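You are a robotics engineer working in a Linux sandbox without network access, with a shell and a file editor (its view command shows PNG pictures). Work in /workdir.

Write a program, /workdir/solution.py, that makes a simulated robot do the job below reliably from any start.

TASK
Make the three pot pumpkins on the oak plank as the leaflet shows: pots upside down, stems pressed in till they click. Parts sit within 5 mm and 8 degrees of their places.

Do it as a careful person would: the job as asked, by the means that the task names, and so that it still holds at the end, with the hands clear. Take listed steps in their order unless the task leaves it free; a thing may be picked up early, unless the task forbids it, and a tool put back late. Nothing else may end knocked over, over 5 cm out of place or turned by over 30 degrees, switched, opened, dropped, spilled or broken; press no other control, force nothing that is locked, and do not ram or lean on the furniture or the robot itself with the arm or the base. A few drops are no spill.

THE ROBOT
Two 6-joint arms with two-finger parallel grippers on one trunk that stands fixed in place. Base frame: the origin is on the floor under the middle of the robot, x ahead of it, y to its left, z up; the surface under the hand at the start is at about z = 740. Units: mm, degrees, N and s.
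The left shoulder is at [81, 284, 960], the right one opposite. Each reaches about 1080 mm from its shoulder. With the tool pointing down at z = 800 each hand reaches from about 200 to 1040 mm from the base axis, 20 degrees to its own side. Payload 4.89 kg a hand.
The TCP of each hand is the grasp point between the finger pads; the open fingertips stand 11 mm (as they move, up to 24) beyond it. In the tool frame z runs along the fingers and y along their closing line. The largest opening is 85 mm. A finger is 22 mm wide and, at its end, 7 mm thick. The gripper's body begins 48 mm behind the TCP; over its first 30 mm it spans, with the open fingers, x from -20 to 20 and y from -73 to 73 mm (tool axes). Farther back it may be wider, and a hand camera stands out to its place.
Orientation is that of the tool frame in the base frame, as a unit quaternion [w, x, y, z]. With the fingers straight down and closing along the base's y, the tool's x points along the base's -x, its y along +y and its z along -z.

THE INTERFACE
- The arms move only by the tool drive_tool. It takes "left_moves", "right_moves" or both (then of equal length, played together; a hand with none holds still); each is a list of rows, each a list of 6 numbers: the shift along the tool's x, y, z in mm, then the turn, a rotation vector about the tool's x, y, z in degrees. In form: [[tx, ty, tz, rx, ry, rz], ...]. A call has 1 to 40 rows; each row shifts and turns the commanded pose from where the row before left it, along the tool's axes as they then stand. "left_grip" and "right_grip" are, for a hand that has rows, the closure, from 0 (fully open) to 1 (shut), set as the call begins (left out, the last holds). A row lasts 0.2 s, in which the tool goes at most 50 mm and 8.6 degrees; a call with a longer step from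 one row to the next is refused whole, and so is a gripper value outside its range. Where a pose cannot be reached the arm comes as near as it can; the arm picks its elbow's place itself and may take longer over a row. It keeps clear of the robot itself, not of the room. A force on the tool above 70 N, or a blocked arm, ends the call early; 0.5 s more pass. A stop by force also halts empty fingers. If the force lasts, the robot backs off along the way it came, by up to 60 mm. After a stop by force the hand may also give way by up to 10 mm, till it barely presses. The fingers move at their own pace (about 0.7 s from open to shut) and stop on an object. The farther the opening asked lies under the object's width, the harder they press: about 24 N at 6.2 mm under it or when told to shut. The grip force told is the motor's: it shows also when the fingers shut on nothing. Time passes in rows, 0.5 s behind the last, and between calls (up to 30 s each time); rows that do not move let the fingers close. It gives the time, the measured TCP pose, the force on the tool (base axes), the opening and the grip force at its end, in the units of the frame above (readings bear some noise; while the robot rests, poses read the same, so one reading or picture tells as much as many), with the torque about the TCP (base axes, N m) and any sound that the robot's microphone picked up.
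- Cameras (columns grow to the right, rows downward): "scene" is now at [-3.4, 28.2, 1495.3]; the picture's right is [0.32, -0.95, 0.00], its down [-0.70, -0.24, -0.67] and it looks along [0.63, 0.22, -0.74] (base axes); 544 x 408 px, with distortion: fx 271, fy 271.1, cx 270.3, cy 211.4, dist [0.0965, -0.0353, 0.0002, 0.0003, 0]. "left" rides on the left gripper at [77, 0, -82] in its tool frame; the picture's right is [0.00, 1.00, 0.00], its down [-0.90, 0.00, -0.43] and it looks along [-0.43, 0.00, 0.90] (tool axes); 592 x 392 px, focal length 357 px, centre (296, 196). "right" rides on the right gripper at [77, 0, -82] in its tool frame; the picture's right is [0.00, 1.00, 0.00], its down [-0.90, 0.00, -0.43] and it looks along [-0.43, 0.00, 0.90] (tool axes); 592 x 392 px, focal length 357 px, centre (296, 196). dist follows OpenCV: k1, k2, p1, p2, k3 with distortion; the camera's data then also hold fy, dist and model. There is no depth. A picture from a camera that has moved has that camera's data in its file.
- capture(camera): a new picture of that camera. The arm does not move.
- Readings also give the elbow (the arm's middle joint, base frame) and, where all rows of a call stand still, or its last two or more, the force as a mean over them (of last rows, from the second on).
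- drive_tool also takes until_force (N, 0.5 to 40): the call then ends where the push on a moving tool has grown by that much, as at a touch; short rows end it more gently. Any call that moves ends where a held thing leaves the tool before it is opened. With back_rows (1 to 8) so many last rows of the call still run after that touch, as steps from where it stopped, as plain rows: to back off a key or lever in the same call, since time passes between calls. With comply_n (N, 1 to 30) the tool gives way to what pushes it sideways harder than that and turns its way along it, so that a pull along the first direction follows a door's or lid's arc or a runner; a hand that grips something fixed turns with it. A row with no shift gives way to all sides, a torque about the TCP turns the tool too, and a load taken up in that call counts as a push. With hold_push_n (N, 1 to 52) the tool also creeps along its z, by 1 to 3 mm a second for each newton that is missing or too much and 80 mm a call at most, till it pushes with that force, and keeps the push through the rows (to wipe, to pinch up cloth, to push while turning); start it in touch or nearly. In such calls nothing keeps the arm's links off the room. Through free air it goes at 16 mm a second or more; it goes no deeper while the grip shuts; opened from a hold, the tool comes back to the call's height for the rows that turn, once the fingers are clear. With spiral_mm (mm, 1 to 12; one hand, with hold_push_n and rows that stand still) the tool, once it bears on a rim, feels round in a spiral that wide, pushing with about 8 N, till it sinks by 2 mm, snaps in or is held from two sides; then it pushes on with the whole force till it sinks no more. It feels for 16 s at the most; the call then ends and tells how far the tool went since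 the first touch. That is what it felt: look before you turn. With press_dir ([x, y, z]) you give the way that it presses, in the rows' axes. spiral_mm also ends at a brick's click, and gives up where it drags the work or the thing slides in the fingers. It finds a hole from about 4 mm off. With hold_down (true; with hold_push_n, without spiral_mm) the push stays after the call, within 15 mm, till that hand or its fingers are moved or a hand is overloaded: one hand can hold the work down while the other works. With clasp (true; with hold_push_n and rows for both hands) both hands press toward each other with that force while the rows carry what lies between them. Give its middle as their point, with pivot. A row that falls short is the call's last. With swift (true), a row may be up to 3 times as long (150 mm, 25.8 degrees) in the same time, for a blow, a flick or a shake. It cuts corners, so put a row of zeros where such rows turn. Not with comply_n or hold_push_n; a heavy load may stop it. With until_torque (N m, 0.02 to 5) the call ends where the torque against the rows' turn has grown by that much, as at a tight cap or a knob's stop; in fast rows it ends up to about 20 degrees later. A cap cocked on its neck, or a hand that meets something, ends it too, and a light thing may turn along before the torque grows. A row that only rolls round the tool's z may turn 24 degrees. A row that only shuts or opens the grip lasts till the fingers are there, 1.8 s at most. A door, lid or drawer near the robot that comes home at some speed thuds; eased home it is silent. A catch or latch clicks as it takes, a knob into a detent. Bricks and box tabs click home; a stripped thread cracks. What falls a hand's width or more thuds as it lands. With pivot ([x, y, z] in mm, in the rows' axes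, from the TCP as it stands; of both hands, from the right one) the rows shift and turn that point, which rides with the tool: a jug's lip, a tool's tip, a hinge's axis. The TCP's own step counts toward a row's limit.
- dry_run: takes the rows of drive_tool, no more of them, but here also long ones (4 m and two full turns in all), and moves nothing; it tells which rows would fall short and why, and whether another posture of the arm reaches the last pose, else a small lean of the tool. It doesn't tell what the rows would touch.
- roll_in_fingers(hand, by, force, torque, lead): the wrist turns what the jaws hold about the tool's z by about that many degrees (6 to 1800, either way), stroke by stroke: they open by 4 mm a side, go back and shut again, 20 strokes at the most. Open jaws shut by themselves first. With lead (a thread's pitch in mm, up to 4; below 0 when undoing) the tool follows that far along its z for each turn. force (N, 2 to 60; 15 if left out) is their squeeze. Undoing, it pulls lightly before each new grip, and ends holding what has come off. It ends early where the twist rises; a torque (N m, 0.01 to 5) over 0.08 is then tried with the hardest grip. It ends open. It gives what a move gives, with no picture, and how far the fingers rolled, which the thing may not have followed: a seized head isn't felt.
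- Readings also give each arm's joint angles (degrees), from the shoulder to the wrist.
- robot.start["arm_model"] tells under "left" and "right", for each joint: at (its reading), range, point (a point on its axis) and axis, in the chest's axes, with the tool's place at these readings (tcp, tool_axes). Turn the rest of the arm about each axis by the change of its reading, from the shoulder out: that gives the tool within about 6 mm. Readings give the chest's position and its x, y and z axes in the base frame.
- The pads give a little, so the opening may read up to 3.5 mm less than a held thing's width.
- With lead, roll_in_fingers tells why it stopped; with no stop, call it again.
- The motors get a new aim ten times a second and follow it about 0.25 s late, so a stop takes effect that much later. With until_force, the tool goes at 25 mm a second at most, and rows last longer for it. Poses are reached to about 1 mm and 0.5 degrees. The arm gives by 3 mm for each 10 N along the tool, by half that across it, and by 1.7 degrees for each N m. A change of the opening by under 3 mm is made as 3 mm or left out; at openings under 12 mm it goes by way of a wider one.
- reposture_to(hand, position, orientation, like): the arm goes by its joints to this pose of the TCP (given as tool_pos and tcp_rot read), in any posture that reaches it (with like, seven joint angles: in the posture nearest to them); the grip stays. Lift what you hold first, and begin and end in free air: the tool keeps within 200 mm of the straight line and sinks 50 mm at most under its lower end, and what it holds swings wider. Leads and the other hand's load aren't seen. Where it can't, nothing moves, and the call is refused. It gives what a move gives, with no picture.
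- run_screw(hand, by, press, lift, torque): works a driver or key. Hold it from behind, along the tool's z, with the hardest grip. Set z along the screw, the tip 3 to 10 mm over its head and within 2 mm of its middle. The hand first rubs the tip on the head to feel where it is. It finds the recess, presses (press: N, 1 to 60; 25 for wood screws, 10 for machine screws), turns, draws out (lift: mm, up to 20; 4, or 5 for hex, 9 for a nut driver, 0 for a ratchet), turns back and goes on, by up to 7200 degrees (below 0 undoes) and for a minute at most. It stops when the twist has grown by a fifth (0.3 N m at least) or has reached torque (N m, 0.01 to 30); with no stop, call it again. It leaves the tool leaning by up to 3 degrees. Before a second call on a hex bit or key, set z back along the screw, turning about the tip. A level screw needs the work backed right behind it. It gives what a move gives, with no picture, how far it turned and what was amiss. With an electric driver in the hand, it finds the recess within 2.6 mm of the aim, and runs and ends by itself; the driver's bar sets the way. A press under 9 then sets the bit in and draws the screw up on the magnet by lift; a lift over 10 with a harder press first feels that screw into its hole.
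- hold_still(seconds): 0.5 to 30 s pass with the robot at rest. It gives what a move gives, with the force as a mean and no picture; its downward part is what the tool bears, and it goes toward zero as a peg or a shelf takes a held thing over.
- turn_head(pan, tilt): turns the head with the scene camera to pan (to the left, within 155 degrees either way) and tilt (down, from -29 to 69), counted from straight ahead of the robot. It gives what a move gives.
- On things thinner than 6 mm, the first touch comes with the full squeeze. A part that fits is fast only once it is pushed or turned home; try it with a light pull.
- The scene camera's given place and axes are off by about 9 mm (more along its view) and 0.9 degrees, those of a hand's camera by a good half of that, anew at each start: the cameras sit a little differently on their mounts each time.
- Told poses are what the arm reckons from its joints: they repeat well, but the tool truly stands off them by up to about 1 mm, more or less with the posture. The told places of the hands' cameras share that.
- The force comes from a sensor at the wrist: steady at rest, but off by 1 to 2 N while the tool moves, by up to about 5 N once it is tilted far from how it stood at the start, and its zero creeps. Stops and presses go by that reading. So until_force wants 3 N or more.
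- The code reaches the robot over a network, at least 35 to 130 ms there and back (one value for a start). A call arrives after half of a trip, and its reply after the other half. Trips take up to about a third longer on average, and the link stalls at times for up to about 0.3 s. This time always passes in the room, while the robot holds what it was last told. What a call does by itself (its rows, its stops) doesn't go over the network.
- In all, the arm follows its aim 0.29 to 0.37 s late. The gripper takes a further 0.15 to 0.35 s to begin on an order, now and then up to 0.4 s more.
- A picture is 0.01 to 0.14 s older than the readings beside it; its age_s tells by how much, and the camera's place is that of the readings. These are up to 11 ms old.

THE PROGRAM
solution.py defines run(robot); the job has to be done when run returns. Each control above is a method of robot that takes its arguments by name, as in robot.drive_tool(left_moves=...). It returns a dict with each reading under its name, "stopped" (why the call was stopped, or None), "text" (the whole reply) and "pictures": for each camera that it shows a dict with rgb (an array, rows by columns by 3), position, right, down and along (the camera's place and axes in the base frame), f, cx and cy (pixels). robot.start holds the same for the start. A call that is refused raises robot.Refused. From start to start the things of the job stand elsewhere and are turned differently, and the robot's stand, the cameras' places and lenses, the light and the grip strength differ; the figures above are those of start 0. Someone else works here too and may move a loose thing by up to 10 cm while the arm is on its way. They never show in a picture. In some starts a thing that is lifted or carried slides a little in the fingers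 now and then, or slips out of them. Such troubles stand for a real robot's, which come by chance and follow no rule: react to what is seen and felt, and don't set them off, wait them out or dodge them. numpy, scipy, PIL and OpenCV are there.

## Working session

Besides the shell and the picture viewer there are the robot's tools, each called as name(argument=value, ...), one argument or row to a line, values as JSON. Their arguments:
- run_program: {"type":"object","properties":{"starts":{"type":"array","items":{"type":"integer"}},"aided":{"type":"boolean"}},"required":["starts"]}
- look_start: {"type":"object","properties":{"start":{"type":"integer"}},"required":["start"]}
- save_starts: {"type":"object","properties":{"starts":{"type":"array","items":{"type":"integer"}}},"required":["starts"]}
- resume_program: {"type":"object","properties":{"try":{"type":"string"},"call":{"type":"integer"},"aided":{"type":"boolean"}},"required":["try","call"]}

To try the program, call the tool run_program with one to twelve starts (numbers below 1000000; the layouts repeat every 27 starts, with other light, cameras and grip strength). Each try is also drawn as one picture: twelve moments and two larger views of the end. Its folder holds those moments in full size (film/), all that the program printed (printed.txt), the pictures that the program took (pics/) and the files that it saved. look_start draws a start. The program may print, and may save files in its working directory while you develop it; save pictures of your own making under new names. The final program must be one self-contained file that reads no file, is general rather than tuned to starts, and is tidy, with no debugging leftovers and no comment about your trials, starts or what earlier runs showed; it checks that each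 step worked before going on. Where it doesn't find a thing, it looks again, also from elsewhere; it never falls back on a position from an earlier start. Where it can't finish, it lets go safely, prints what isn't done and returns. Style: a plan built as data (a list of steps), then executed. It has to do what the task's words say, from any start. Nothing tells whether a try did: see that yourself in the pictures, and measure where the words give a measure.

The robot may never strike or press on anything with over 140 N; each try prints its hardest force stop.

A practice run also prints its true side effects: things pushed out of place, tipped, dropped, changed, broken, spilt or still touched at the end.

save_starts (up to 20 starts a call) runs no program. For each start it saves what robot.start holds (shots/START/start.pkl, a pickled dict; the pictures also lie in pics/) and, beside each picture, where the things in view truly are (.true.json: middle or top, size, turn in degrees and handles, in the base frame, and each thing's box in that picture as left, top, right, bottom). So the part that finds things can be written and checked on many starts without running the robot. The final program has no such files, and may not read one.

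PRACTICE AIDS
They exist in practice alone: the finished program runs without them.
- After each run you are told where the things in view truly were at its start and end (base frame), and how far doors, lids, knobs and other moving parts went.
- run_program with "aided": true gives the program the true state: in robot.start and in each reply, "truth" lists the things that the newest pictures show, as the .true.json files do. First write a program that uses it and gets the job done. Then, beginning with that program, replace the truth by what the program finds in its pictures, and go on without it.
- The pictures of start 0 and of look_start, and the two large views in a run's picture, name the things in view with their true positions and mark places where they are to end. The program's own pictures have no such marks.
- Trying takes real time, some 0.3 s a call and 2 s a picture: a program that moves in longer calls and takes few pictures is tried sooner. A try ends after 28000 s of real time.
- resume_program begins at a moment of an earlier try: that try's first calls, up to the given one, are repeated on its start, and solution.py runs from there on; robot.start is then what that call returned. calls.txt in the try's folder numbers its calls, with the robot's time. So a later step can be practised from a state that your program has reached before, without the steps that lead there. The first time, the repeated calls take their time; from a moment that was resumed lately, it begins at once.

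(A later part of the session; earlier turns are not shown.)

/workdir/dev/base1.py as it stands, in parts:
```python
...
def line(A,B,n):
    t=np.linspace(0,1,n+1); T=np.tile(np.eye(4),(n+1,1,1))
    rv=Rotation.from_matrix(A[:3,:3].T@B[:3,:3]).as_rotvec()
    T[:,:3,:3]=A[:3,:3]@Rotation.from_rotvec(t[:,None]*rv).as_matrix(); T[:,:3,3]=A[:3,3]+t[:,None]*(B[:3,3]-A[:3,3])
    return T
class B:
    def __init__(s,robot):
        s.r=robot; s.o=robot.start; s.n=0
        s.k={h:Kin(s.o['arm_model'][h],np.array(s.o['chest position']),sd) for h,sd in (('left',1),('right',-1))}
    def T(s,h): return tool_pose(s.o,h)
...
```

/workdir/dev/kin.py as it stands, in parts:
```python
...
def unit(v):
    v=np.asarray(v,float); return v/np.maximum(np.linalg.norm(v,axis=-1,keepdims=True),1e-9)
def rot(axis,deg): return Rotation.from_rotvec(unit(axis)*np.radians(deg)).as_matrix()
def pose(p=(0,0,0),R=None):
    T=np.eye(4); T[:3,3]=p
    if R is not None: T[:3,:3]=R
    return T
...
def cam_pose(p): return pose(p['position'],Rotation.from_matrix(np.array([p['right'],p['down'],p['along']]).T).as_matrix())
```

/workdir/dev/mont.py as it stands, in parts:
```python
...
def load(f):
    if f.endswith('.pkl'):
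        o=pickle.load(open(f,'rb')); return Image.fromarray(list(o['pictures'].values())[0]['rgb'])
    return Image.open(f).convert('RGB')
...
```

View /workdir/pics/a.png

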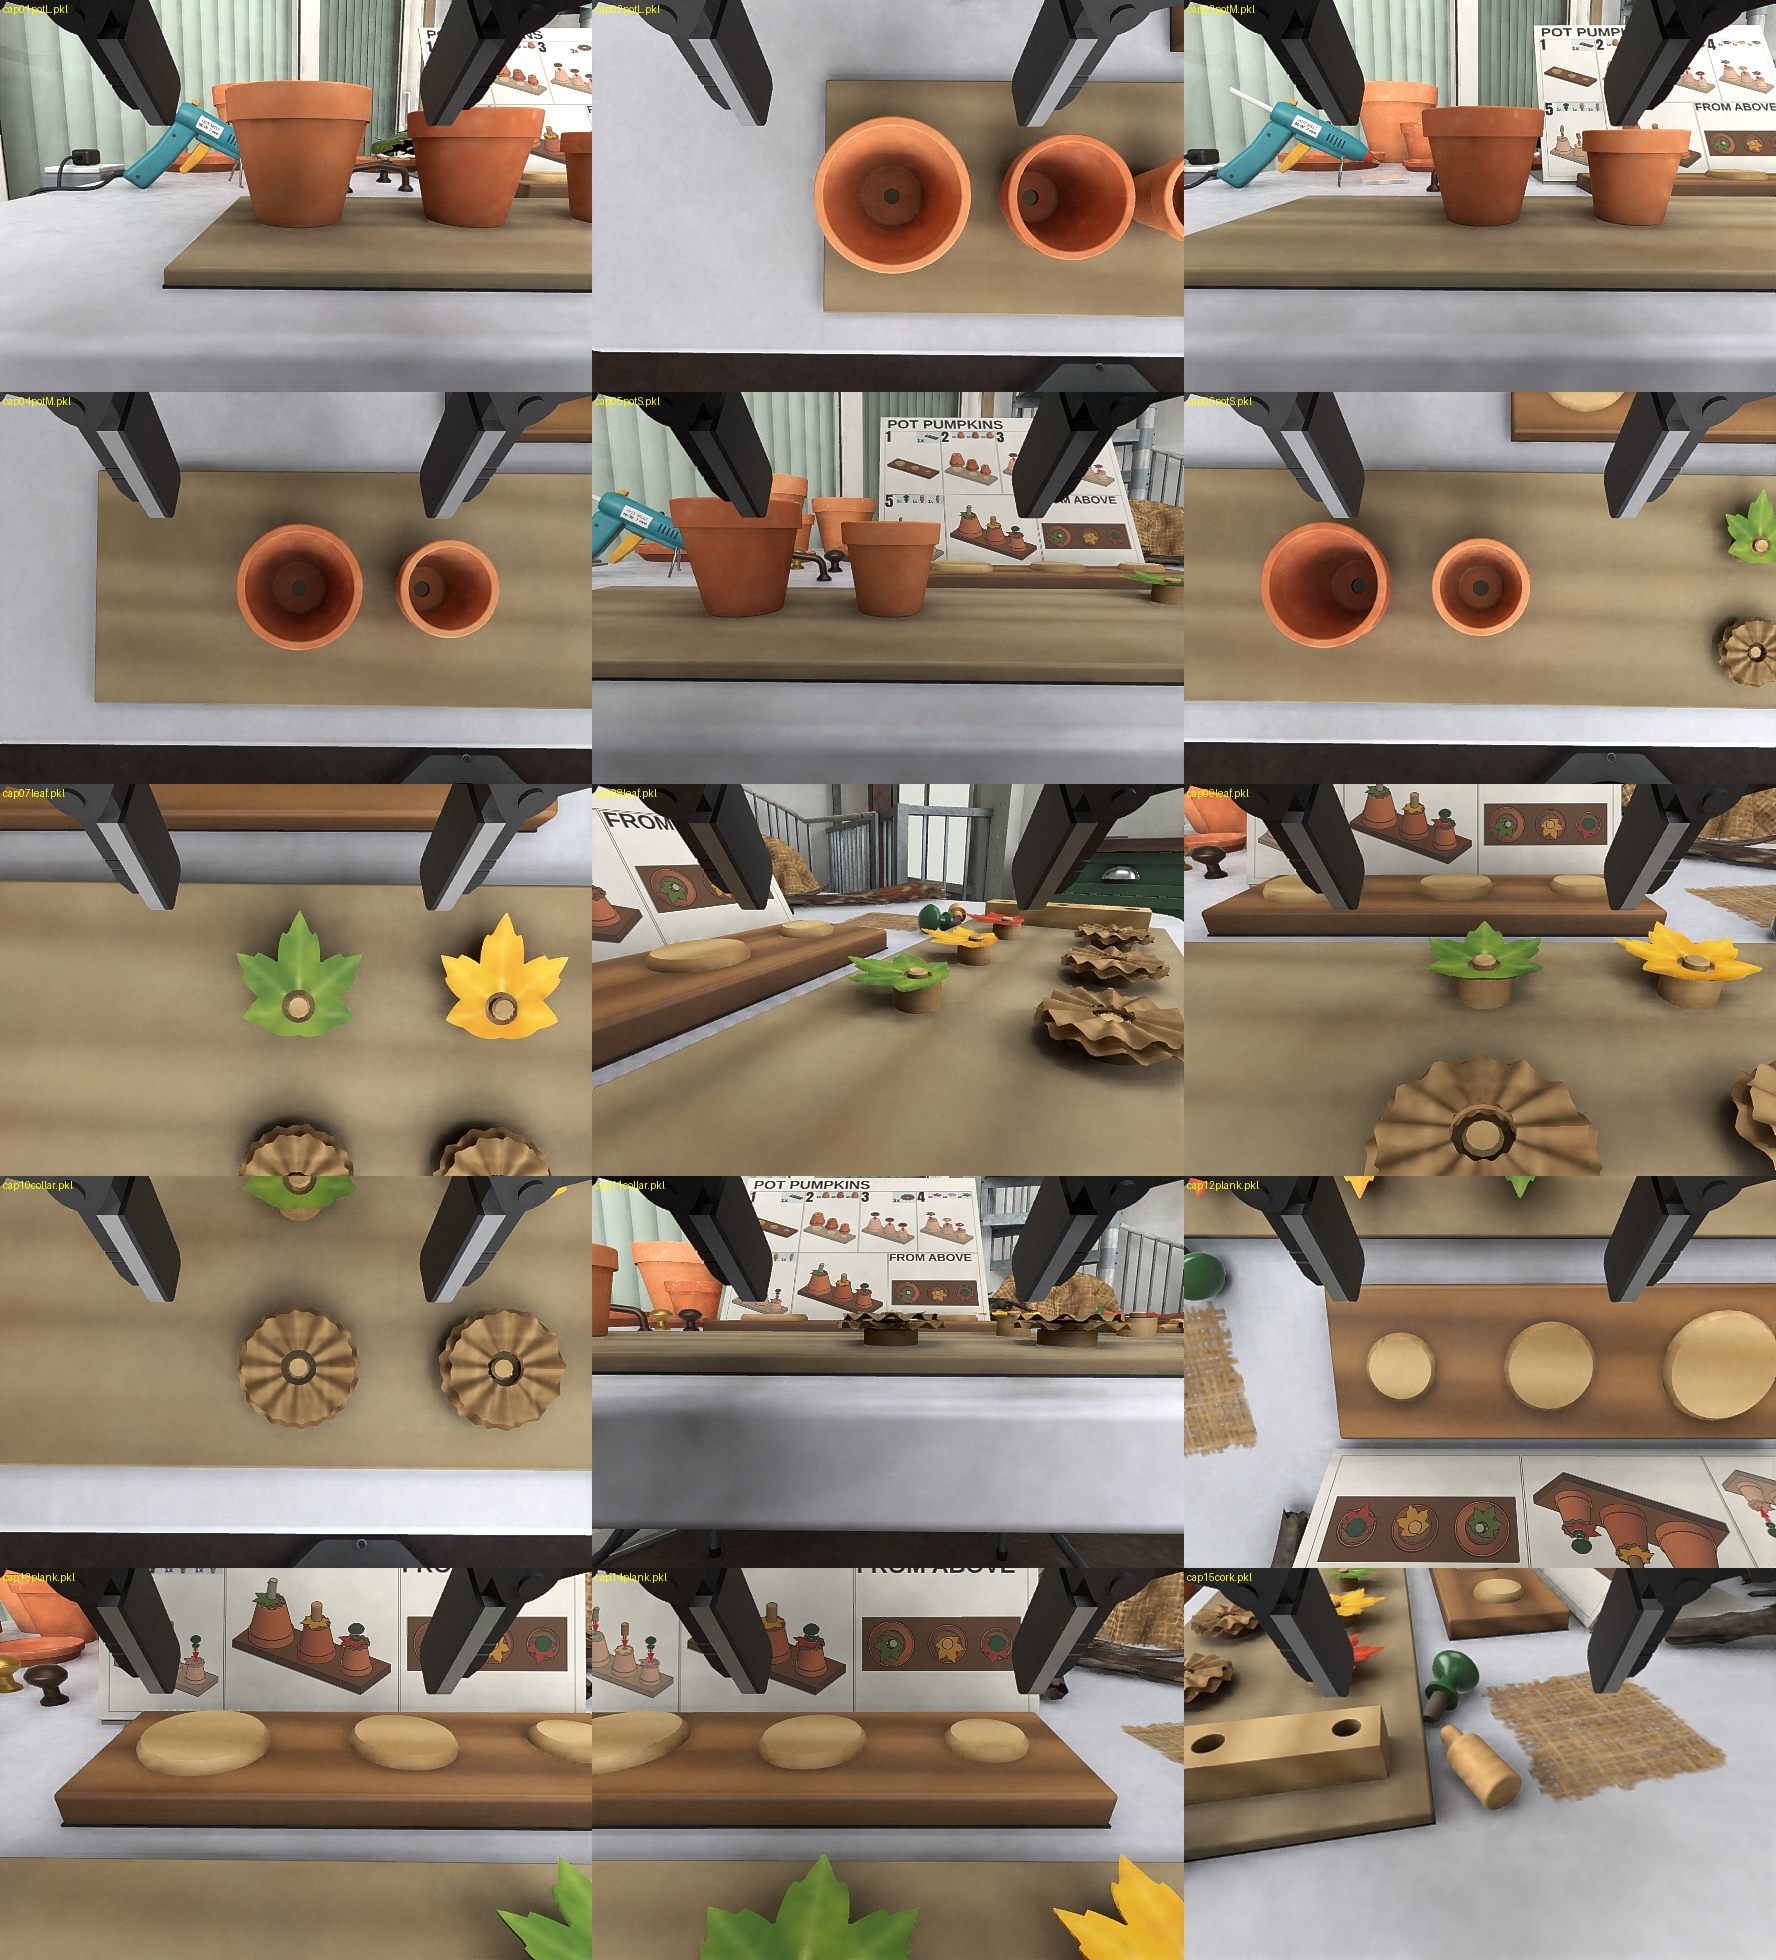

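```bash
cd /workdir; cat > dev/meas.py <<'E'
import sys,glob; sys.path.insert(0,'dev')
from kin import *
from PIL import Image, ImageDraw
HE=pickle.load(open('dev/he.pkl','rb'))
def delta(x): return pose(x[:3],Rotation.from_rotvec(x[3:6],degrees=True).as_matrix())
def loadv(run,n,start=0):
    o=pickle.load(open(glob.glob(f'runs/{run}_start{start}/cap{n:02d}*.pkl')[0],'rb')); h,p=list(o['pictures'].items())[0]
    return p['rgb'],cam_pose(p)@delta(HE[start,h])
def proj(C,P):
    d=(P-C[:3,3])@C[:3,:3]; return d[...,:2]/d[...,2:]*357.2+[295.5,195.5]
def rect(v,O,U,V,u0,u1,v0,v1,s,grid=5):
    rgb,C=v; u,w=np.meshgrid(u0+(np.arange((u1-u0)*s)+.5)/s,v1-(np.arange((v1-v0)*s)+.5)/s)
    q=proj(C,np.array(O)+u[...,None]*unit(U)+w[...,None]*unit(V)).astype('f')
    im=Image.fromarray(cv2.remap(rgb,q[...,0],q[...,1],cv2.INTER_CUBIC)); d=ImageDraw.Draw(im)
    for a in range(int(np.ceil(u0/grid))*grid,u1,grid):
        for b in range(int(np.ceil(v0/grid))*grid,v1+1,grid):
            x,y=(a-u0)*s,(v1-b)*s; r=2 if (a%10 or b%10) else 4
            d.line([x-r,y,x+r,y],fill=(0,255,255)); d.line([x,y-r,x,y+r],fill=(0,255,255))
        if a%10==0: d.text(((a-u0)*s+2,2),str(a),fill=(255,0,255))
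    for b in range(int(np.ceil(v0/10))*10,v1,10): d.text((2,(v1-b)*s),str(b),fill=(255,0,255))
    return np.array(im)
def sheet(ims,cols,out='pics/a.png'):
    w=max(m.shape[1] for m in ims);h=max(m.shape[0] for m in ims)
    W=np.zeros((h*((len(ims)+cols-1)//cols),w*cols,3),np.uint8)
    for i,m in enumerate(ims): W[i//cols*h:i//cols*h+m.shape[0],i%cols*w:i%cols*w+m.shape[1]]=m
    Image.fromarray(W).save(out)
if __name__=='__main__':
    L=lambda n:loadv('008',n)
    sheet([rect(L(7),[721,146,765],-Y,X,-35,35,-25,45,8),rect(L(10),[625,146,764],-Y,X,-35,35,-35,35,8),rect(L(11),[625,146,749],-Y,Z,-35,35,-5,35,8),
      rect(L(19),[629,-156,759],-Y,X,-35,35,-35,35,8),rect(L(16),[788,-131,751],rot(Z,-68)@X,rot(Z,22)@X,-35,35,-35,35,8),rect(L(18),[782,-67,752],rot(Z,50)@X+.2*Z,rot(Z,140)@X,-35,35,-35,35,8),
      rect(L(1),[674,566,749],-Y,Z,-55,55,-10,90,5),rect(L(3),[674,456,749],-Y,Z,-55,55,-10,90,5),rect(L(5),[673,359,749],-Y,Z,-55,55,-10,90,5)],3)
E
python3 dev/meas.py
```

```text
(no output)
```

View /workdir/pics/a.png

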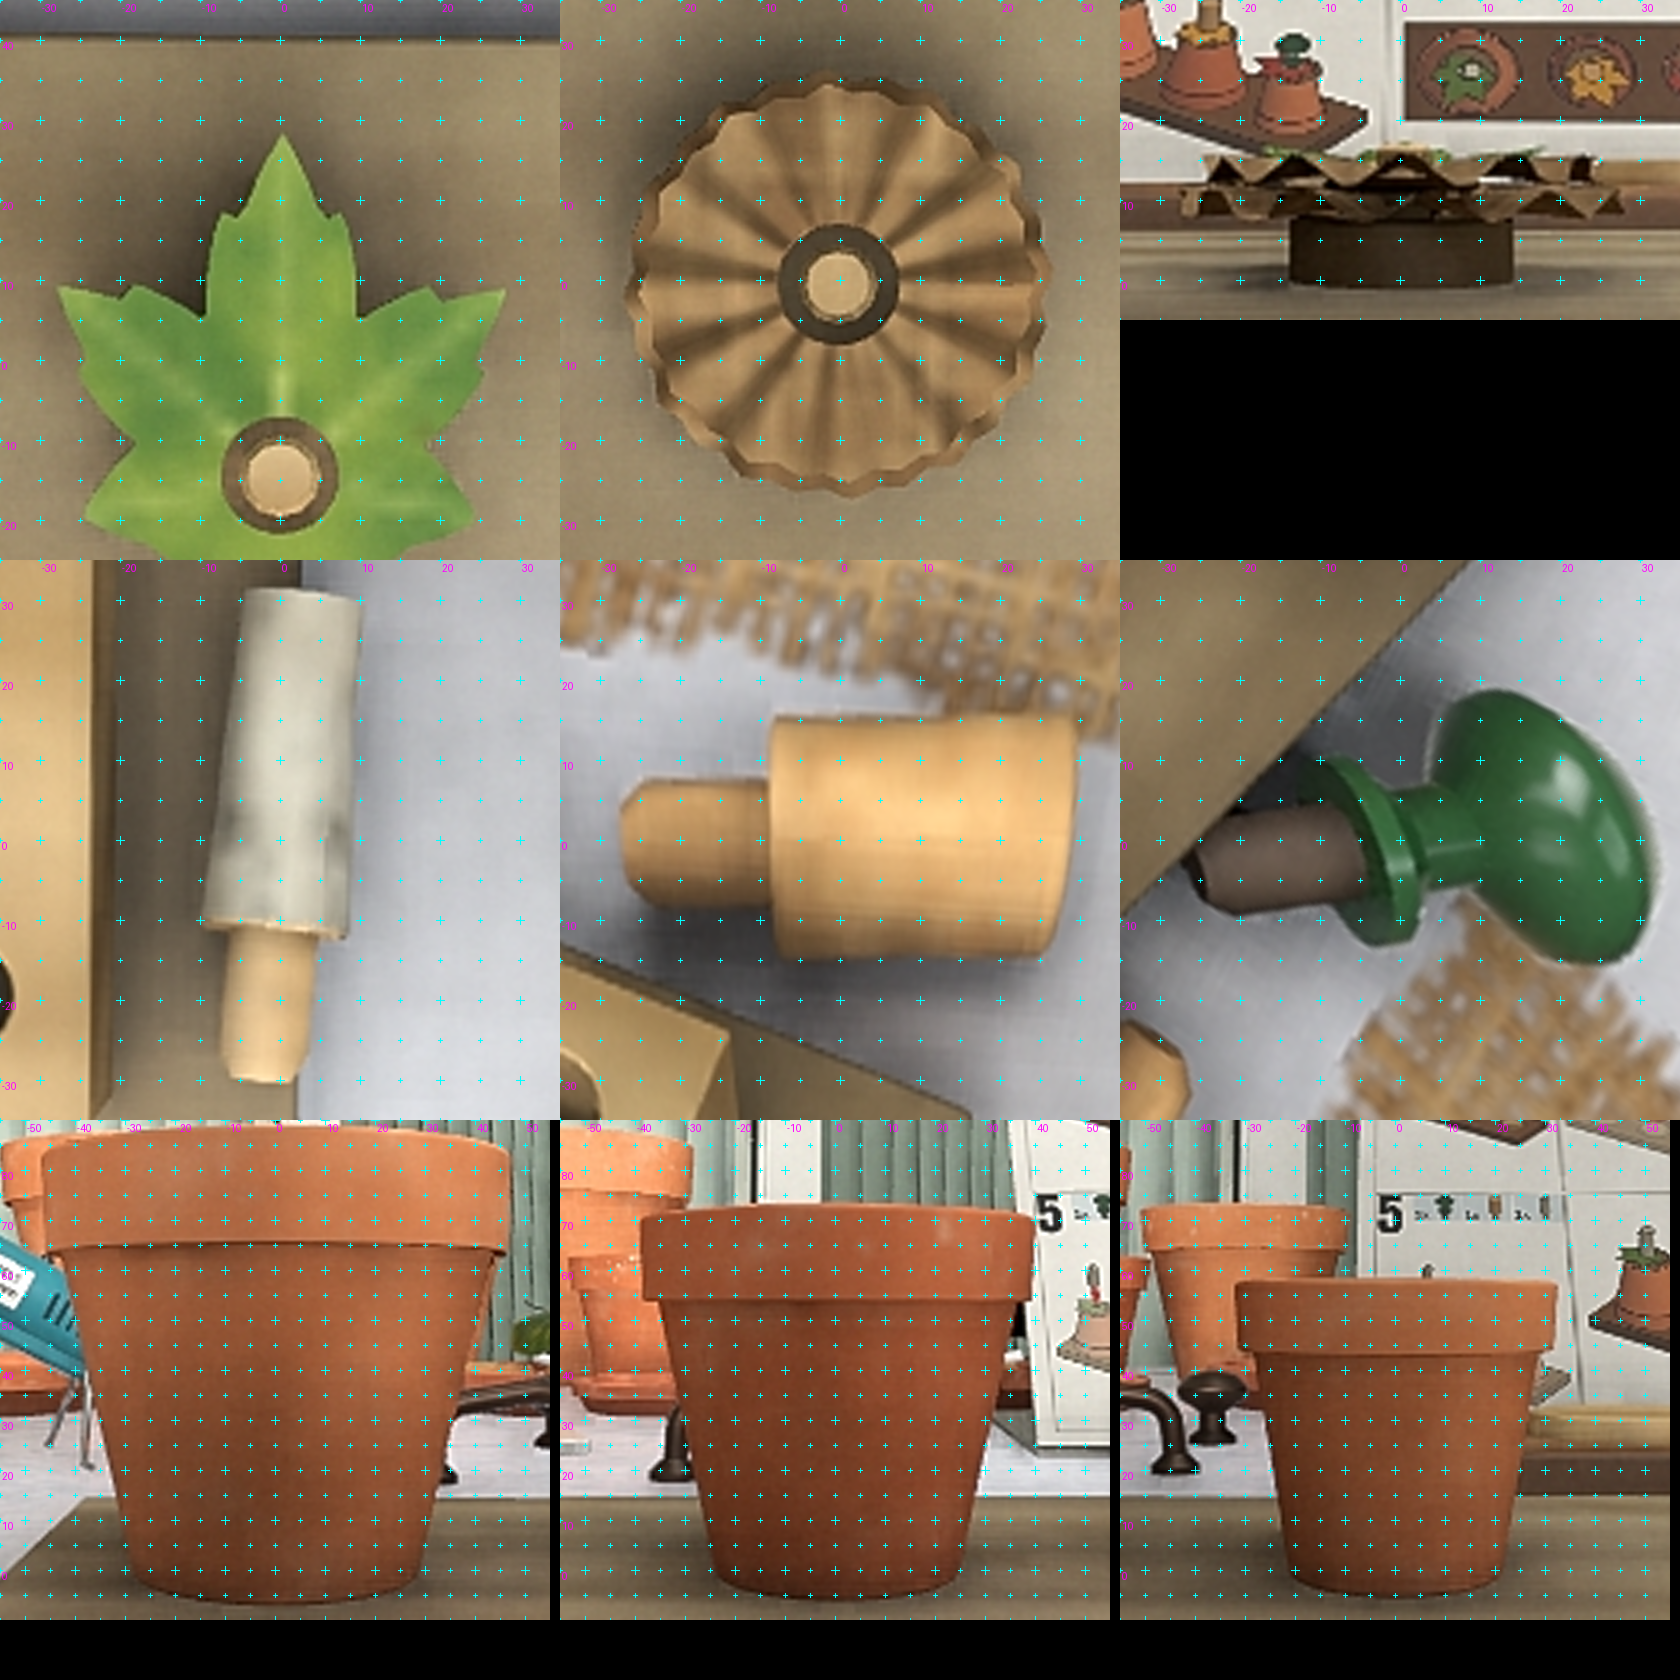

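```bash
cd /workdir; cat > dev/p1_geo.py <<'E'
"""Builds the three pot pumpkins of the leaflet on the oak plank.

Every part is found by fitting its shape to the edges in the hand cameras'
pictures.  A planner picks the arm, the grasp and, where one grasp cannot turn
a part far enough, a place to set it down in between.  Units: mm, degrees, N.
"""
import itertools
from collections import namedtuple

import cv2
import numpy as np
from scipy.ndimage import maximum_filter
from scipy.optimize import least_squares
from scipy.spatial.transform import Rotation

# ---------------------------------------------------------------- geometry

X, Y, Z = np.eye(3)
inv = np.linalg.inv
norm = np.linalg.norm


def unit(v):
    v = np.asarray(v, float)
    return v / np.maximum(norm(v, axis=-1, keepdims=True), 1e-9)


def shift(x=0.0, y=0.0, z=0.0):
    T = np.eye(4)
    T[:3, 3] = x, y, z
    return T


def pose(position, R):
    T = shift(*position)
    T[:3, :3] = R
    return T


def turn(axis, degrees):
    return pose((0, 0, 0), Rotation.from_rotvec(unit(axis) * degrees, degrees=True).as_matrix())


def twist(six):
    """The pose given by a shift and a rotation vector."""
    return pose(six[:3], Rotation.from_rotvec(six[3:], degrees=True).as_matrix())


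def untwist(T):
    return np.r_[T[:3, 3], Rotation.from_matrix(T[:3, :3]).as_rotvec(degrees=True)]


def apply(T, points):
    return np.asarray(points) @ T[:3, :3].T + T[:3, 3]


def angle(a, b):
    return np.degrees(np.arccos(np.clip(unit(a) @ unit(b), -1, 1)))


def heading(v):
    return np.degrees(np.arctan2(v[1], v[0]))


def wrap(degrees, period=360):
    return (degrees + period / 2) % period - period / 2


def ring(count):
    a = np.arange(count) * 2 * np.pi / count
    return np.c_[np.cos(a), np.sin(a), 0 * a]


def spaced(length, step):
    """Fractions that spread points evenly over a length."""
    count = max(1, round(length / step))
    return (np.arange(count)[:, None] + 0.5) / count


def straight(start, end, count):
    """Poses along a straight line, turning evenly."""
    step = untwist(inv(start) @ end)
    return np.array([start @ twist(step * t) for t in np.linspace(0, 1, count + 1)])


# ------------------------------------------------------------------ shapes
# A shape gives the signed distance of points from it and, for an eye, points
# on the edges that a picture may show, with the edges' directions.

class Field:
    """Signed distance from a plane polygon."""
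    SCALE = 4

    def __init__(self, polygon):
        self.low = polygon.min(0) - 20
        self.size = np.ceil((polygon.max(0) + 20 - self.low) * self.SCALE).astype(int)
        inside = np.zeros(self.size[::-1], np.uint8)
        cv2.fillPoly(inside, [np.int32((polygon - self.low) * self.SCALE * 16)], 1, shift=4)
        self.grid = (cv2.distanceTransform(1 - inside, cv2.DIST_L2, 5)
                     - cv2.distanceTransform(inside, cv2.DIST_L2, 5)) / self.SCALE

    def __call__(self, u, v):
        u, v = (u - self.low[0]) * self.SCALE, (v - self.low[1]) * self.SCALE
        i, j = np.clip(u, 0, self.size[0] - 1), np.clip(v, 0, self.size[1] - 1)
        return self.grid[(j + 0.5).astype(int), (i + 0.5).astype(int)] + np.hypot(u - i, v - j) / self.SCALE


class Lathe:
    """A solid turned about z from (radius, z) corners, anticlockwise; its axis may bend toward x."""

    def __init__(self, profile, creases=(), bend=None):
        self.profile = np.array(profile, float)
        self.creases = creases
        self.bend = np.array(bend or [(0, 0)], float).T
        outline = self.profile
        if outline[0, 0] == 0:
            outline = np.r_[outline, outline[::-1] * (-1, 1)]
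        self.field = Field(outline)
        radius, top = self.profile.max(0)
        self.box = np.array([(-radius, -radius, self.profile[:, 1].min()), (radius, radius, top)])
        self.sides = np.roll(self.profile, -1, 0) - self.profile
        self.normals = unit(self.sides[:, ::-1] * (1, -1))

    def bent(self, points):
        return points + np.interp(points[:, 2], *self.bend)[:, None] * X

    def distance(self, p):
        return self.field(np.hypot(p[..., 0] - np.interp(p[..., 2], *self.bend), p[..., 1]), p[..., 2])

    def skin(self, step):
        return self.bent(np.vstack([r * ring(max(8, int(2 * np.pi * r / step))) + z * Z
                                    for corner, side in zip(self.profile, self.sides) if corner[0] > 0
                                    for r, z in corner + side * (spaced(norm(side), step) - spaced(norm(side), step)[0])]))

    def edges(self, eye, step):
        points, ways = [], []
        out = unit(eye * (1, 1, 0))
        for i, ((r, z), side, (nr, nz)) in enumerate(zip(self.profile, self.sides, self.normals)):
            if r == 0:
                continue
            cosine = (nr * r - nz * (eye[2] - z)) / (nr * (eye @ out) + 1e-9)
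            if nr > 0.05 and abs(cosine) < 1:
                along = (r, z) + side * spaced(norm(side), step)
                for sign in (-1, 1):
                    radial = cosine * out + sign * np.sqrt(1 - cosine ** 2) * np.cross(Z, out)
                    points.append(along[:, :1] * radial + along[:, 1:] * Z)
                    ways.append(np.tile(unit(side[0] * radial + side[1] * Z), (len(along), 1)))
            before = self.normals[i - 1]
            if before[0] * nz - before[1] * nr > 0:
                radial = ring(max(10, int(2 * np.pi * r / step)))
                faces = [n[0] * (radial @ eye - r) + n[1] * (eye[2] - z) > 0 for n in (before, (nr, nz))]
                shown = faces[0] | faces[1] if i in self.creases else faces[0] ^ faces[1]
                points.append(r * radial[shown] + z * Z)
                ways.append(np.cross(Z, radial[shown]))
        return self.bent(np.vstack(points)), np.vstack(ways)


class Wires:
    """A solid whose edges are fixed closed lines."""

    def __init__(self, loops):
        self.loops = [np.array(loop, float) for loop in loops]
        every = np.vstack(self.loops)
        self.box = np.array([every.min(0), every.max(0)])
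        self.sampled = {}

    def edges(self, eye, step):
        if step not in self.sampled:
            points, ways = [], []
            for loop in self.loops:
                sides = np.roll(loop, -1, 0) - loop
                ends = np.cumsum(norm(sides, axis=1))
                at = spaced(ends[-1], step)[:, 0] * ends[-1]
                i = np.searchsorted(ends, at)
                ways.append(unit(sides[i]))
                points.append(loop[i] + sides[i] - (ends[i] - at)[:, None] * ways[-1])
            self.sampled[step] = np.vstack(points), np.vstack(ways)
        return self.sampled[step]

    def skin(self, step):
        return self.edges(Z, step)[0]


class Sheet(Wires):
    """A flat part with a hole at its origin; it lies between two heights, its outline is the first loop."""

    def __init__(self, loops, hole, low, high):
        super().__init__([*loops, hole[0] * ring(40) + hole[1] * Z])
        self.field, self.hole, self.low, self.high = Field(self.loops[0][:, :2]), hole[0], low, high
        self.box[0, 2] = 0

    def distance(self, p):
        across = np.maximum(self.field(p[..., 0], p[..., 1]), self.hole - np.hypot(p[..., 0], p[..., 1]))
        upward = np.maximum(self.low - p[..., 2], p[..., 2] - self.high)
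        return np.hypot(np.maximum(across, 0), np.maximum(upward, 0)) + np.minimum(np.maximum(across, upward), 0)


class Block(Wires):
    """A box between two corners, with round holes (x, y, radius) marked on its top."""

    def __init__(self, low, high, holes=()):
        corners = [(low[0], low[1]), (high[0], low[1]), (high[0], high[1]), (low[0], high[1])]
        super().__init__([[(x, y, high[2]) for x, y in corners]]
                         + [r * ring(40) + (x, y, high[2]) for x, y, r in holes])
        self.box = np.array([low, high], float)
        self.holes = holes

    def distance(self, p):
        d = np.maximum(self.box[0] - p, p - self.box[1])
        d = norm(np.maximum(d, 0), axis=-1) + np.minimum(d.max(-1), 0)
        for x, y, r in self.holes:
            d = np.maximum(d, r - np.hypot(p[..., 0] - x, p[..., 1] - y))
        return d

    def skin(self, step):
        axes = [np.linspace(a, b, int(np.ceil((b - a) / step)) + 1) for a, b in self.box.T]
        grid = np.stack(np.meshgrid(*axes), -1).reshape(-1, 3)
        return grid[((grid == self.box[0]) | (grid == self.box[1])).any(1)]


class Group:
    """Shapes fixed to one another, each at its offset."""

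    def __init__(self, members):
        self.members = [(shape, np.array(offset, float)) for shape, offset in members]
        corners = np.vstack([shape.box + offset for shape, offset in self.members])
        self.box = np.array([corners.min(0), corners.max(0)])

    def distance(self, p):
        return nearest([(shape, shift(*offset)) for shape, offset in self.members], p)

    def edges(self, eye, step):
        found = [(shape.edges(eye - offset, step), offset) for shape, offset in self.members]
        return np.vstack([e[0] + offset for e, offset in found]), np.vstack([e[1] for e, _ in found])

    def skin(self, step):
        return np.vstack([shape.skin(step) + offset for shape, offset in self.members])


FAR = 25.0


def nearest(solids, points):
    """Signed distance, up to FAR, of points from the nearest of some (shape, pose) pairs."""
    flat = points.reshape(-1, 3)
    best = np.full(len(flat), FAR)
    if len(flat) == 0:
        return best.reshape(points.shape[:-1])
    low, high = flat.min(0), flat.max(0)
    for shape, T in solids:
        middle, half = apply(T, shape.box.mean(0)), abs(T[:3, :3]) @ (np.ptp(shape.box, axis=0) / 2) + FAR
        if (middle + half < low).any() or (middle - half > high).any():
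            continue
        near = np.flatnonzero(abs(flat[:, 2] - middle[2]) < half[2])
        near = near[(abs(flat[near, :2] - middle[:2]) < half[:2]).all(1)]
        if len(near):
            best[near] = np.minimum(best[near], shape.distance((flat[near] - T[:3, 3]) @ T[:3, :3]))
    return best.reshape(points.shape[:-1])

E
cat > dev/p3_fit.py <<'E'
# ------------------------------------------------------------------ vision

def sample(image, pixels):
    flat = pixels.reshape(-1, 2).astype(np.float32)
    padded = np.r_[flat, np.zeros((-len(flat) % 1024, 2), np.float32)].reshape(-1, 1024, 2)
    values = cv2.remap(image, padded, None, cv2.INTER_LINEAR, borderMode=cv2.BORDER_REPLICATE)
    return values.reshape(-1, *image.shape[2:])[:len(flat)].reshape(pixels.shape[:-1] + image.shape[2:])


class View:
    """A picture of a hand camera, with the tool's pose and opening when it was taken."""
    EDGE_WEIGHTS = np.float32([[0.3, 0.5, 0.2], [0.9, -0.9, 0], [0.35, 0.35, -0.7]])

    def __init__(self, picture, camera, gap):
        axes = Rotation.from_matrix(np.array([picture[k] for k in ("right", "down", "along")]).T)
        self.told = pose(picture["position"], axes.as_matrix())
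        self.tool = self.told @ inv(MOUNT)
        self.camera, self.gap, self.rgb = camera, gap, picture["rgb"]
        self.focal, self.centre = picture["f"], np.array([picture["cx"], picture["cy"]]) - 0.5
        self.smooth = cv2.GaussianBlur(np.float32(self.rgb), (0, 0), 0.7)
        self.channels = cv2.transform(self.smooth, self.EDGE_WEIGHTS)

    @property
    def pose(self):
        return self.told @ self.camera.correction

    def project(self, points):
        local = apply(inv(self.pose), points)
        return local[..., :2] / np.maximum(local[..., 2:], 1) * self.focal + self.centre

    def rays(self, pixels):
        return unit(np.c_[(pixels - self.centre) / self.focal, np.ones(len(pixels))])

    def covers(self, pixels, border=4):
        return ((pixels > border) & (pixels < 2 * self.centre - border)).all(-1)

    def sees(self, points, solids=()):
        """Which points lie in the picture, hidden neither by the fingers nor by the solids."""
        seen = self.covers(self.project(points))
        way = self.pose[:3, 3] - points[seen]
        steps = np.cumsum(np.linspace(1.2, 3.5, 50))[:, None, None]
        free = nearest(solids, points[seen] + steps * unit(way)).min(0, initial=FAR) > -0.45
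        steps = np.linspace(50, 140, 31)[:, None, None]
        near_lens = self.pose[:3, 3] - np.minimum(steps, norm(way, axis=1)[:, None]) * unit(way)
        seen[seen] = free & (nearest([(fingers(round(self.gap)), self.tool)], near_lens).min(0, initial=FAR) > 1.0)
        return seen

    def outline(self, shape, T, solids, step):
        """Visible edge points of a posed shape, their pixels and the edges' normals in the picture."""
        points, ways = shape.edges(apply(inv(T), self.pose[:3, 3]), step)
        points, ways = apply(T, points), ways @ T[:3, :3].T
        seen = self.sees(points, [(shape, T), *solids])
        points, ways = points[seen], ways[seen]
        pixels = self.project(points)
        return points, pixels, unit(self.project(points + ways * 0.1) - pixels)[:, ::-1] * (1, -1)

    def contrast(self, pixels, normals, reach):
        """Relative change of colour across edges, every half pixel within reach of them."""
        offsets = np.arange(-reach - 1, reach + 1.25, 0.5)
        lines = pixels[:, None] + offsets[:, None] * normals[:, None]
        aside = 1.2 * normals[:, None, ::-1] * (1, -1)
        colours = sum(sample(self.channels, lines + k * aside) for k in (-1, 0, 1)) / 3
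        change = norm(colours[:, 4:] - colours[:, :-4], axis=-1)
        light = cv2.blur(colours[:, 2:-2, 0], (13, 1))
        return offsets[2:-2], change, change / (light + 30)

    def match(self, pixels, normals, spread):
        """For each model edge the offset of the likeliest edge in the picture, and its strength."""
        offsets, change, relative = self.contrast(pixels, normals, int(2.5 * spread) + 2)
        left, middle, right = change[:, :-2], change[:, 1:-1], change[:, 2:]
        strength = relative[:, 1:-1] / (relative[:, 1:-1] + 0.07)
        merit = ((middle >= left) & (middle > right)) * strength * np.exp(-0.5 * (offsets[1:-1] / spread) ** 2)
        best = np.arange(len(pixels)), merit.argmax(1)
        fine = 0.25 * (right[best] - left[best]) / np.maximum(2 * middle[best] - left[best] - right[best], 1e-6)
        return offsets[1:-1][best[1]] + np.clip(fine, -0.25, 0.25), strength[best] * (merit[best] > 0.02)


Fit = namedtuple("Fit", "pose support points spread")


def fit(shape, guess, views, doubt, solids=(), frame=np.eye(3), reach=4.0):
    """Moves a shape till its edges meet those in the views.

    doubt: how far (mm) and how turned (degrees) the guess may be along the axes of frame;
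    reach: how many pixels off the edges are looked for at first.
    """
    middle = apply(guess, shape.box.mean(0))
    about = pose(middle, frame)
    step = float(np.clip(round(norm(np.ptp(shape.box, axis=0)) / 45), 1.5, 6))
    doubt, six, T = np.array(doubt, float), np.zeros(6), guess
    for spread in np.maximum(reach * 0.72 ** np.arange(8), 1.2):
        rows, gaps, strengths = [], [], []
        for view in views:
            points, pixels, normals = view.outline(shape, T, solids, step)
            if len(points) < 6:
                continue
            arm = points - apply(T, shape.box.mean(0))
            motions = [np.tile(axis, (len(points), 1)) for axis in frame.T]
            motions += [np.radians(np.cross(axis, arm)) for axis in frame.T]
            rows.append(np.array([((view.project(points + 0.1 * m) - pixels) * normals).sum(1) * 10 for m in motions]).T)
            gap, strength = view.match(pixels, normals, spread)
            gaps.append(gap)
            strengths.append(strength)
        if not rows:
            return Fit(guess, 0.0, 0, doubt)
        J, gap, strength = np.vstack(rows), np.hstack(gaps), np.hstack(strengths)
        move = np.zeros(6)
        for _ in range(4):
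            weight = 0.5 * strength ** 2 / (1 + ((gap - J @ move) / (0.6 * spread)) ** 2)
            information = J.T @ (weight[:, None] * J) + np.diag(doubt ** -2)
            move = np.linalg.solve(information, J.T @ (weight * gap) - six / doubt ** 2)
        six += move
        T = about @ twist(six) @ inv(about) @ guess
    support = np.mean(strength * np.exp(-0.5 * (gap - J @ move) ** 2))
    return Fit(T, float(support), len(gap), np.sqrt(np.diag(inv(information))))

E
cat > dev/p2a_hand.py <<'E'
# ---------------------------------------------------------------- the hand

MOUNT = pose((76.85, 0, -81.45), np.array([Y, unit((-0.9034, 0, -0.4288)), unit((-0.4288, 0, 0.9034))]).T)
WIDEST = 85.0
PAD_WIDTH, PAD_LENGTH = 22.0, 37.5


def fingertip(gap):
    """How far the fingertips stand beyond the TCP; they swing forward as they close."""
    return np.sqrt(57.15 ** 2 - (gap / 2 - 5.4) ** 2) - 32.4


def mirrored(*boxes):
    return [(Block((-x, low, back), (x, high, front)), (0, 0, 0))
            for x, inner, outer, back, front in boxes for low, high in ((inner, outer), (-outer, -inner))]


@lru_cache(maxsize=None)
def fingers(gap):
    """Pads, their backs, the knuckles and the links, at an opening."""
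    y, tip = gap / 2, fingertip(gap)
    return Group(mirrored((11, y, y + 7.5, tip - PAD_LENGTH, tip), (8, y + 7, y + 14, tip - 40, tip - 7),
                          (19.5, y, y + 17, tip - 56, tip - 39), (14, y + 12, y + 31, tip - 62, tip - 42),
                          (19.5, 0.5 * y, max(y + 30, 55), -100, tip - 54)))


PALM = Group([(Block((-16, -30, -62), (16, 30, -48)), (0, 0, 0)), (Block((-20, -45, -92), (20, 45, -60)), (0, 0, 0)),
              (Lathe([(0, -145), (39, -145), (39, -88), (0, -88)]), (0, 0, 0)),
              (Lathe([(0, -300), (42, -300), (42, -145), (0, -145)]), (0, 0, 0)),
              (Block((64, -21, -110), (101, 21, -73)), (0, 0, 0)), (Block((36, -6, -120), (70, 6, -92)), (0, 0, 0)),
              (Block((-53, -18, -112), (-28, 18, -72)), (0, 0, 0))])

E
sed -i 's/^from collections import namedtuple/from collections import namedtuple\nfrom functools import lru_cache/' dev/p1_geo.py
cat > dev/lib.py <<'E'
import glob,pickle,time,os
from PIL import Image, ImageDraw
for _f in PARTS_: exec(compile(open(f'/workdir/dev/{_f}.py').read(),_f,'exec'),globals())
np.set_printoptions(precision=2,suppress=True,linewidth=170)
HE=pickle.load(open('/workdir/dev/he.pkl','rb'))
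class Cam0:
    def __init__(s,x,cast=(0,0)): s.correction=twist(x[:6]); s.cast=np.float32(cast)
def loadv(run,n,start=0):
    o=pickle.load(open(glob.glob(f'runs/{run}_start{start}/cap{n:02d}*.pkl')[0],'rb')); h,p=list(o['pictures'].items())[0]
    return View(p,Cam0(HE[start,h]),o['state'][h+'_finger_gap'] if 'state' in o else 85)
def overlay(v,items,size=420,pad=15,solids=(),step=1.5):
    px=[v.outline(s,T,solids,step)[1] for s,T in items]; a=np.vstack(px)
    if len(a)==0: a=np.array([[0,0],[592,392.]])
    c=(a.min(0)+a.max(0))/2; k=size/(np.ptp(a,axis=0).max()+2*pad)
    M=np.array([[k,0,size/2-k*c[0]],[0,k,size/2-k*c[1]]])
    im=cv2.warpAffine(v.rgb,M,(size,size),flags=cv2.INTER_CUBIC)
    for p in a: cv2.circle(im,tuple(np.int32((p*k+M[:,2])*16)),18,(0,255,255),-1,cv2.LINE_AA,4)
    return im
def sheet(ims,cols,out='pics/a.png'):
    w=max(m.shape[1] for m in ims);h=max(m.shape[0] for m in ims)
    W=np.zeros((h*((len(ims)+cols-1)//cols),w*cols,3),np.uint8)
    for i,m in enumerate(ims): W[i//cols*h:i//cols*h+m.shape[0],i%cols*w:i%cols*w+m.shape[1]]=m
    Image.fromarray(W).save(out)
def rect(v,O,U,V,u0,u1,v0,v1,s,grid=5):
    u,w=np.meshgrid(u0+(np.arange((u1-u0)*s)+.5)/s,v1-(np.arange((v1-v0)*s)+.5)/s)
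    q=v.project(np.array(O)+u[...,None]*unit(U)+w[...,None]*unit(V)).astype('f')
    im=Image.fromarray(cv2.remap(v.rgb,q[...,0],q[...,1],cv2.INTER_CUBIC)); d=ImageDraw.Draw(im)
    for a in range(int(np.ceil(u0/grid))*grid,u1,grid):
        for b in range(int(np.ceil(v0/grid))*grid,v1+1,grid):
            x,y=(a-u0)*s,(v1-b)*s; r=1 if (a%(2*grid) or b%(2*grid)) else 3
            d.line([x-r,y,x+r,y],fill=(0,255,255)); d.line([x,y-r,x,y+r],fill=(0,255,255))
        if a%(2*grid)==0: d.text(((a-u0)*s+2,2),str(a),fill=(255,0,255))
    for b in range(int(np.ceil(v0/(2*grid)))*2*grid,v1,2*grid): d.text((2,(v1-b)*s),str(b),fill=(255,0,255))
    return np.array(im)
def boxes_on(v,group,T):
    im=cv2.resize(v.rgb,None,fx=2,fy=2,interpolation=cv2.INTER_CUBIC)
    im=np.uint8(255*(im/255.)**.6)
    for s,o in group.members:
        c=np.array(list(itertools.product(*s.box.T)))+o; p=v.project(apply(T,c))*2+.5
        for i in range(8):
            for b in (1,2,4):
                if not i&b: cv2.line(im,tuple(np.int32(p[i]*16)),tuple(np.int32(p[i|b]*16)),(255,0,0),1,cv2.LINE_AA,4)
    return im
E
cat > dev/t2.py <<'E'
PARTS_=['p1_geo','p2a_hand','p3_fit']; exec(open('dev/lib.py').read())
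ims=[]
for n,m,g in ((22,None,85),(23,24,85),(31,32,0)):
    v=loadv('007',n); o=pickle.load(open(f'runs/007_start0/cap{n}.pkl','rb'))['state']; q=o['left_tcp_rot']
    T=pose(o['left_tool_pos'],Rotation.from_quat([*q[1:],q[0]]).as_matrix())
    ims.append(boxes_on(v,Group(fingers(g).members+PALM.members),T)[180:640,380:900])
v=loadv('007',24); ims.append(boxes_on(v,fingers(85),v.tool)[324:,664:])
v=loadv('007',28); ims.append(boxes_on(v,fingers(40),v.tool)[324:,400:920])
v=loadv('007',32); ims.append(boxes_on(v,fingers(0),v.tool)[324:,330:850])
sheet(ims,3)
E
python3 dev/t2.py
```

```text
(no output)
```

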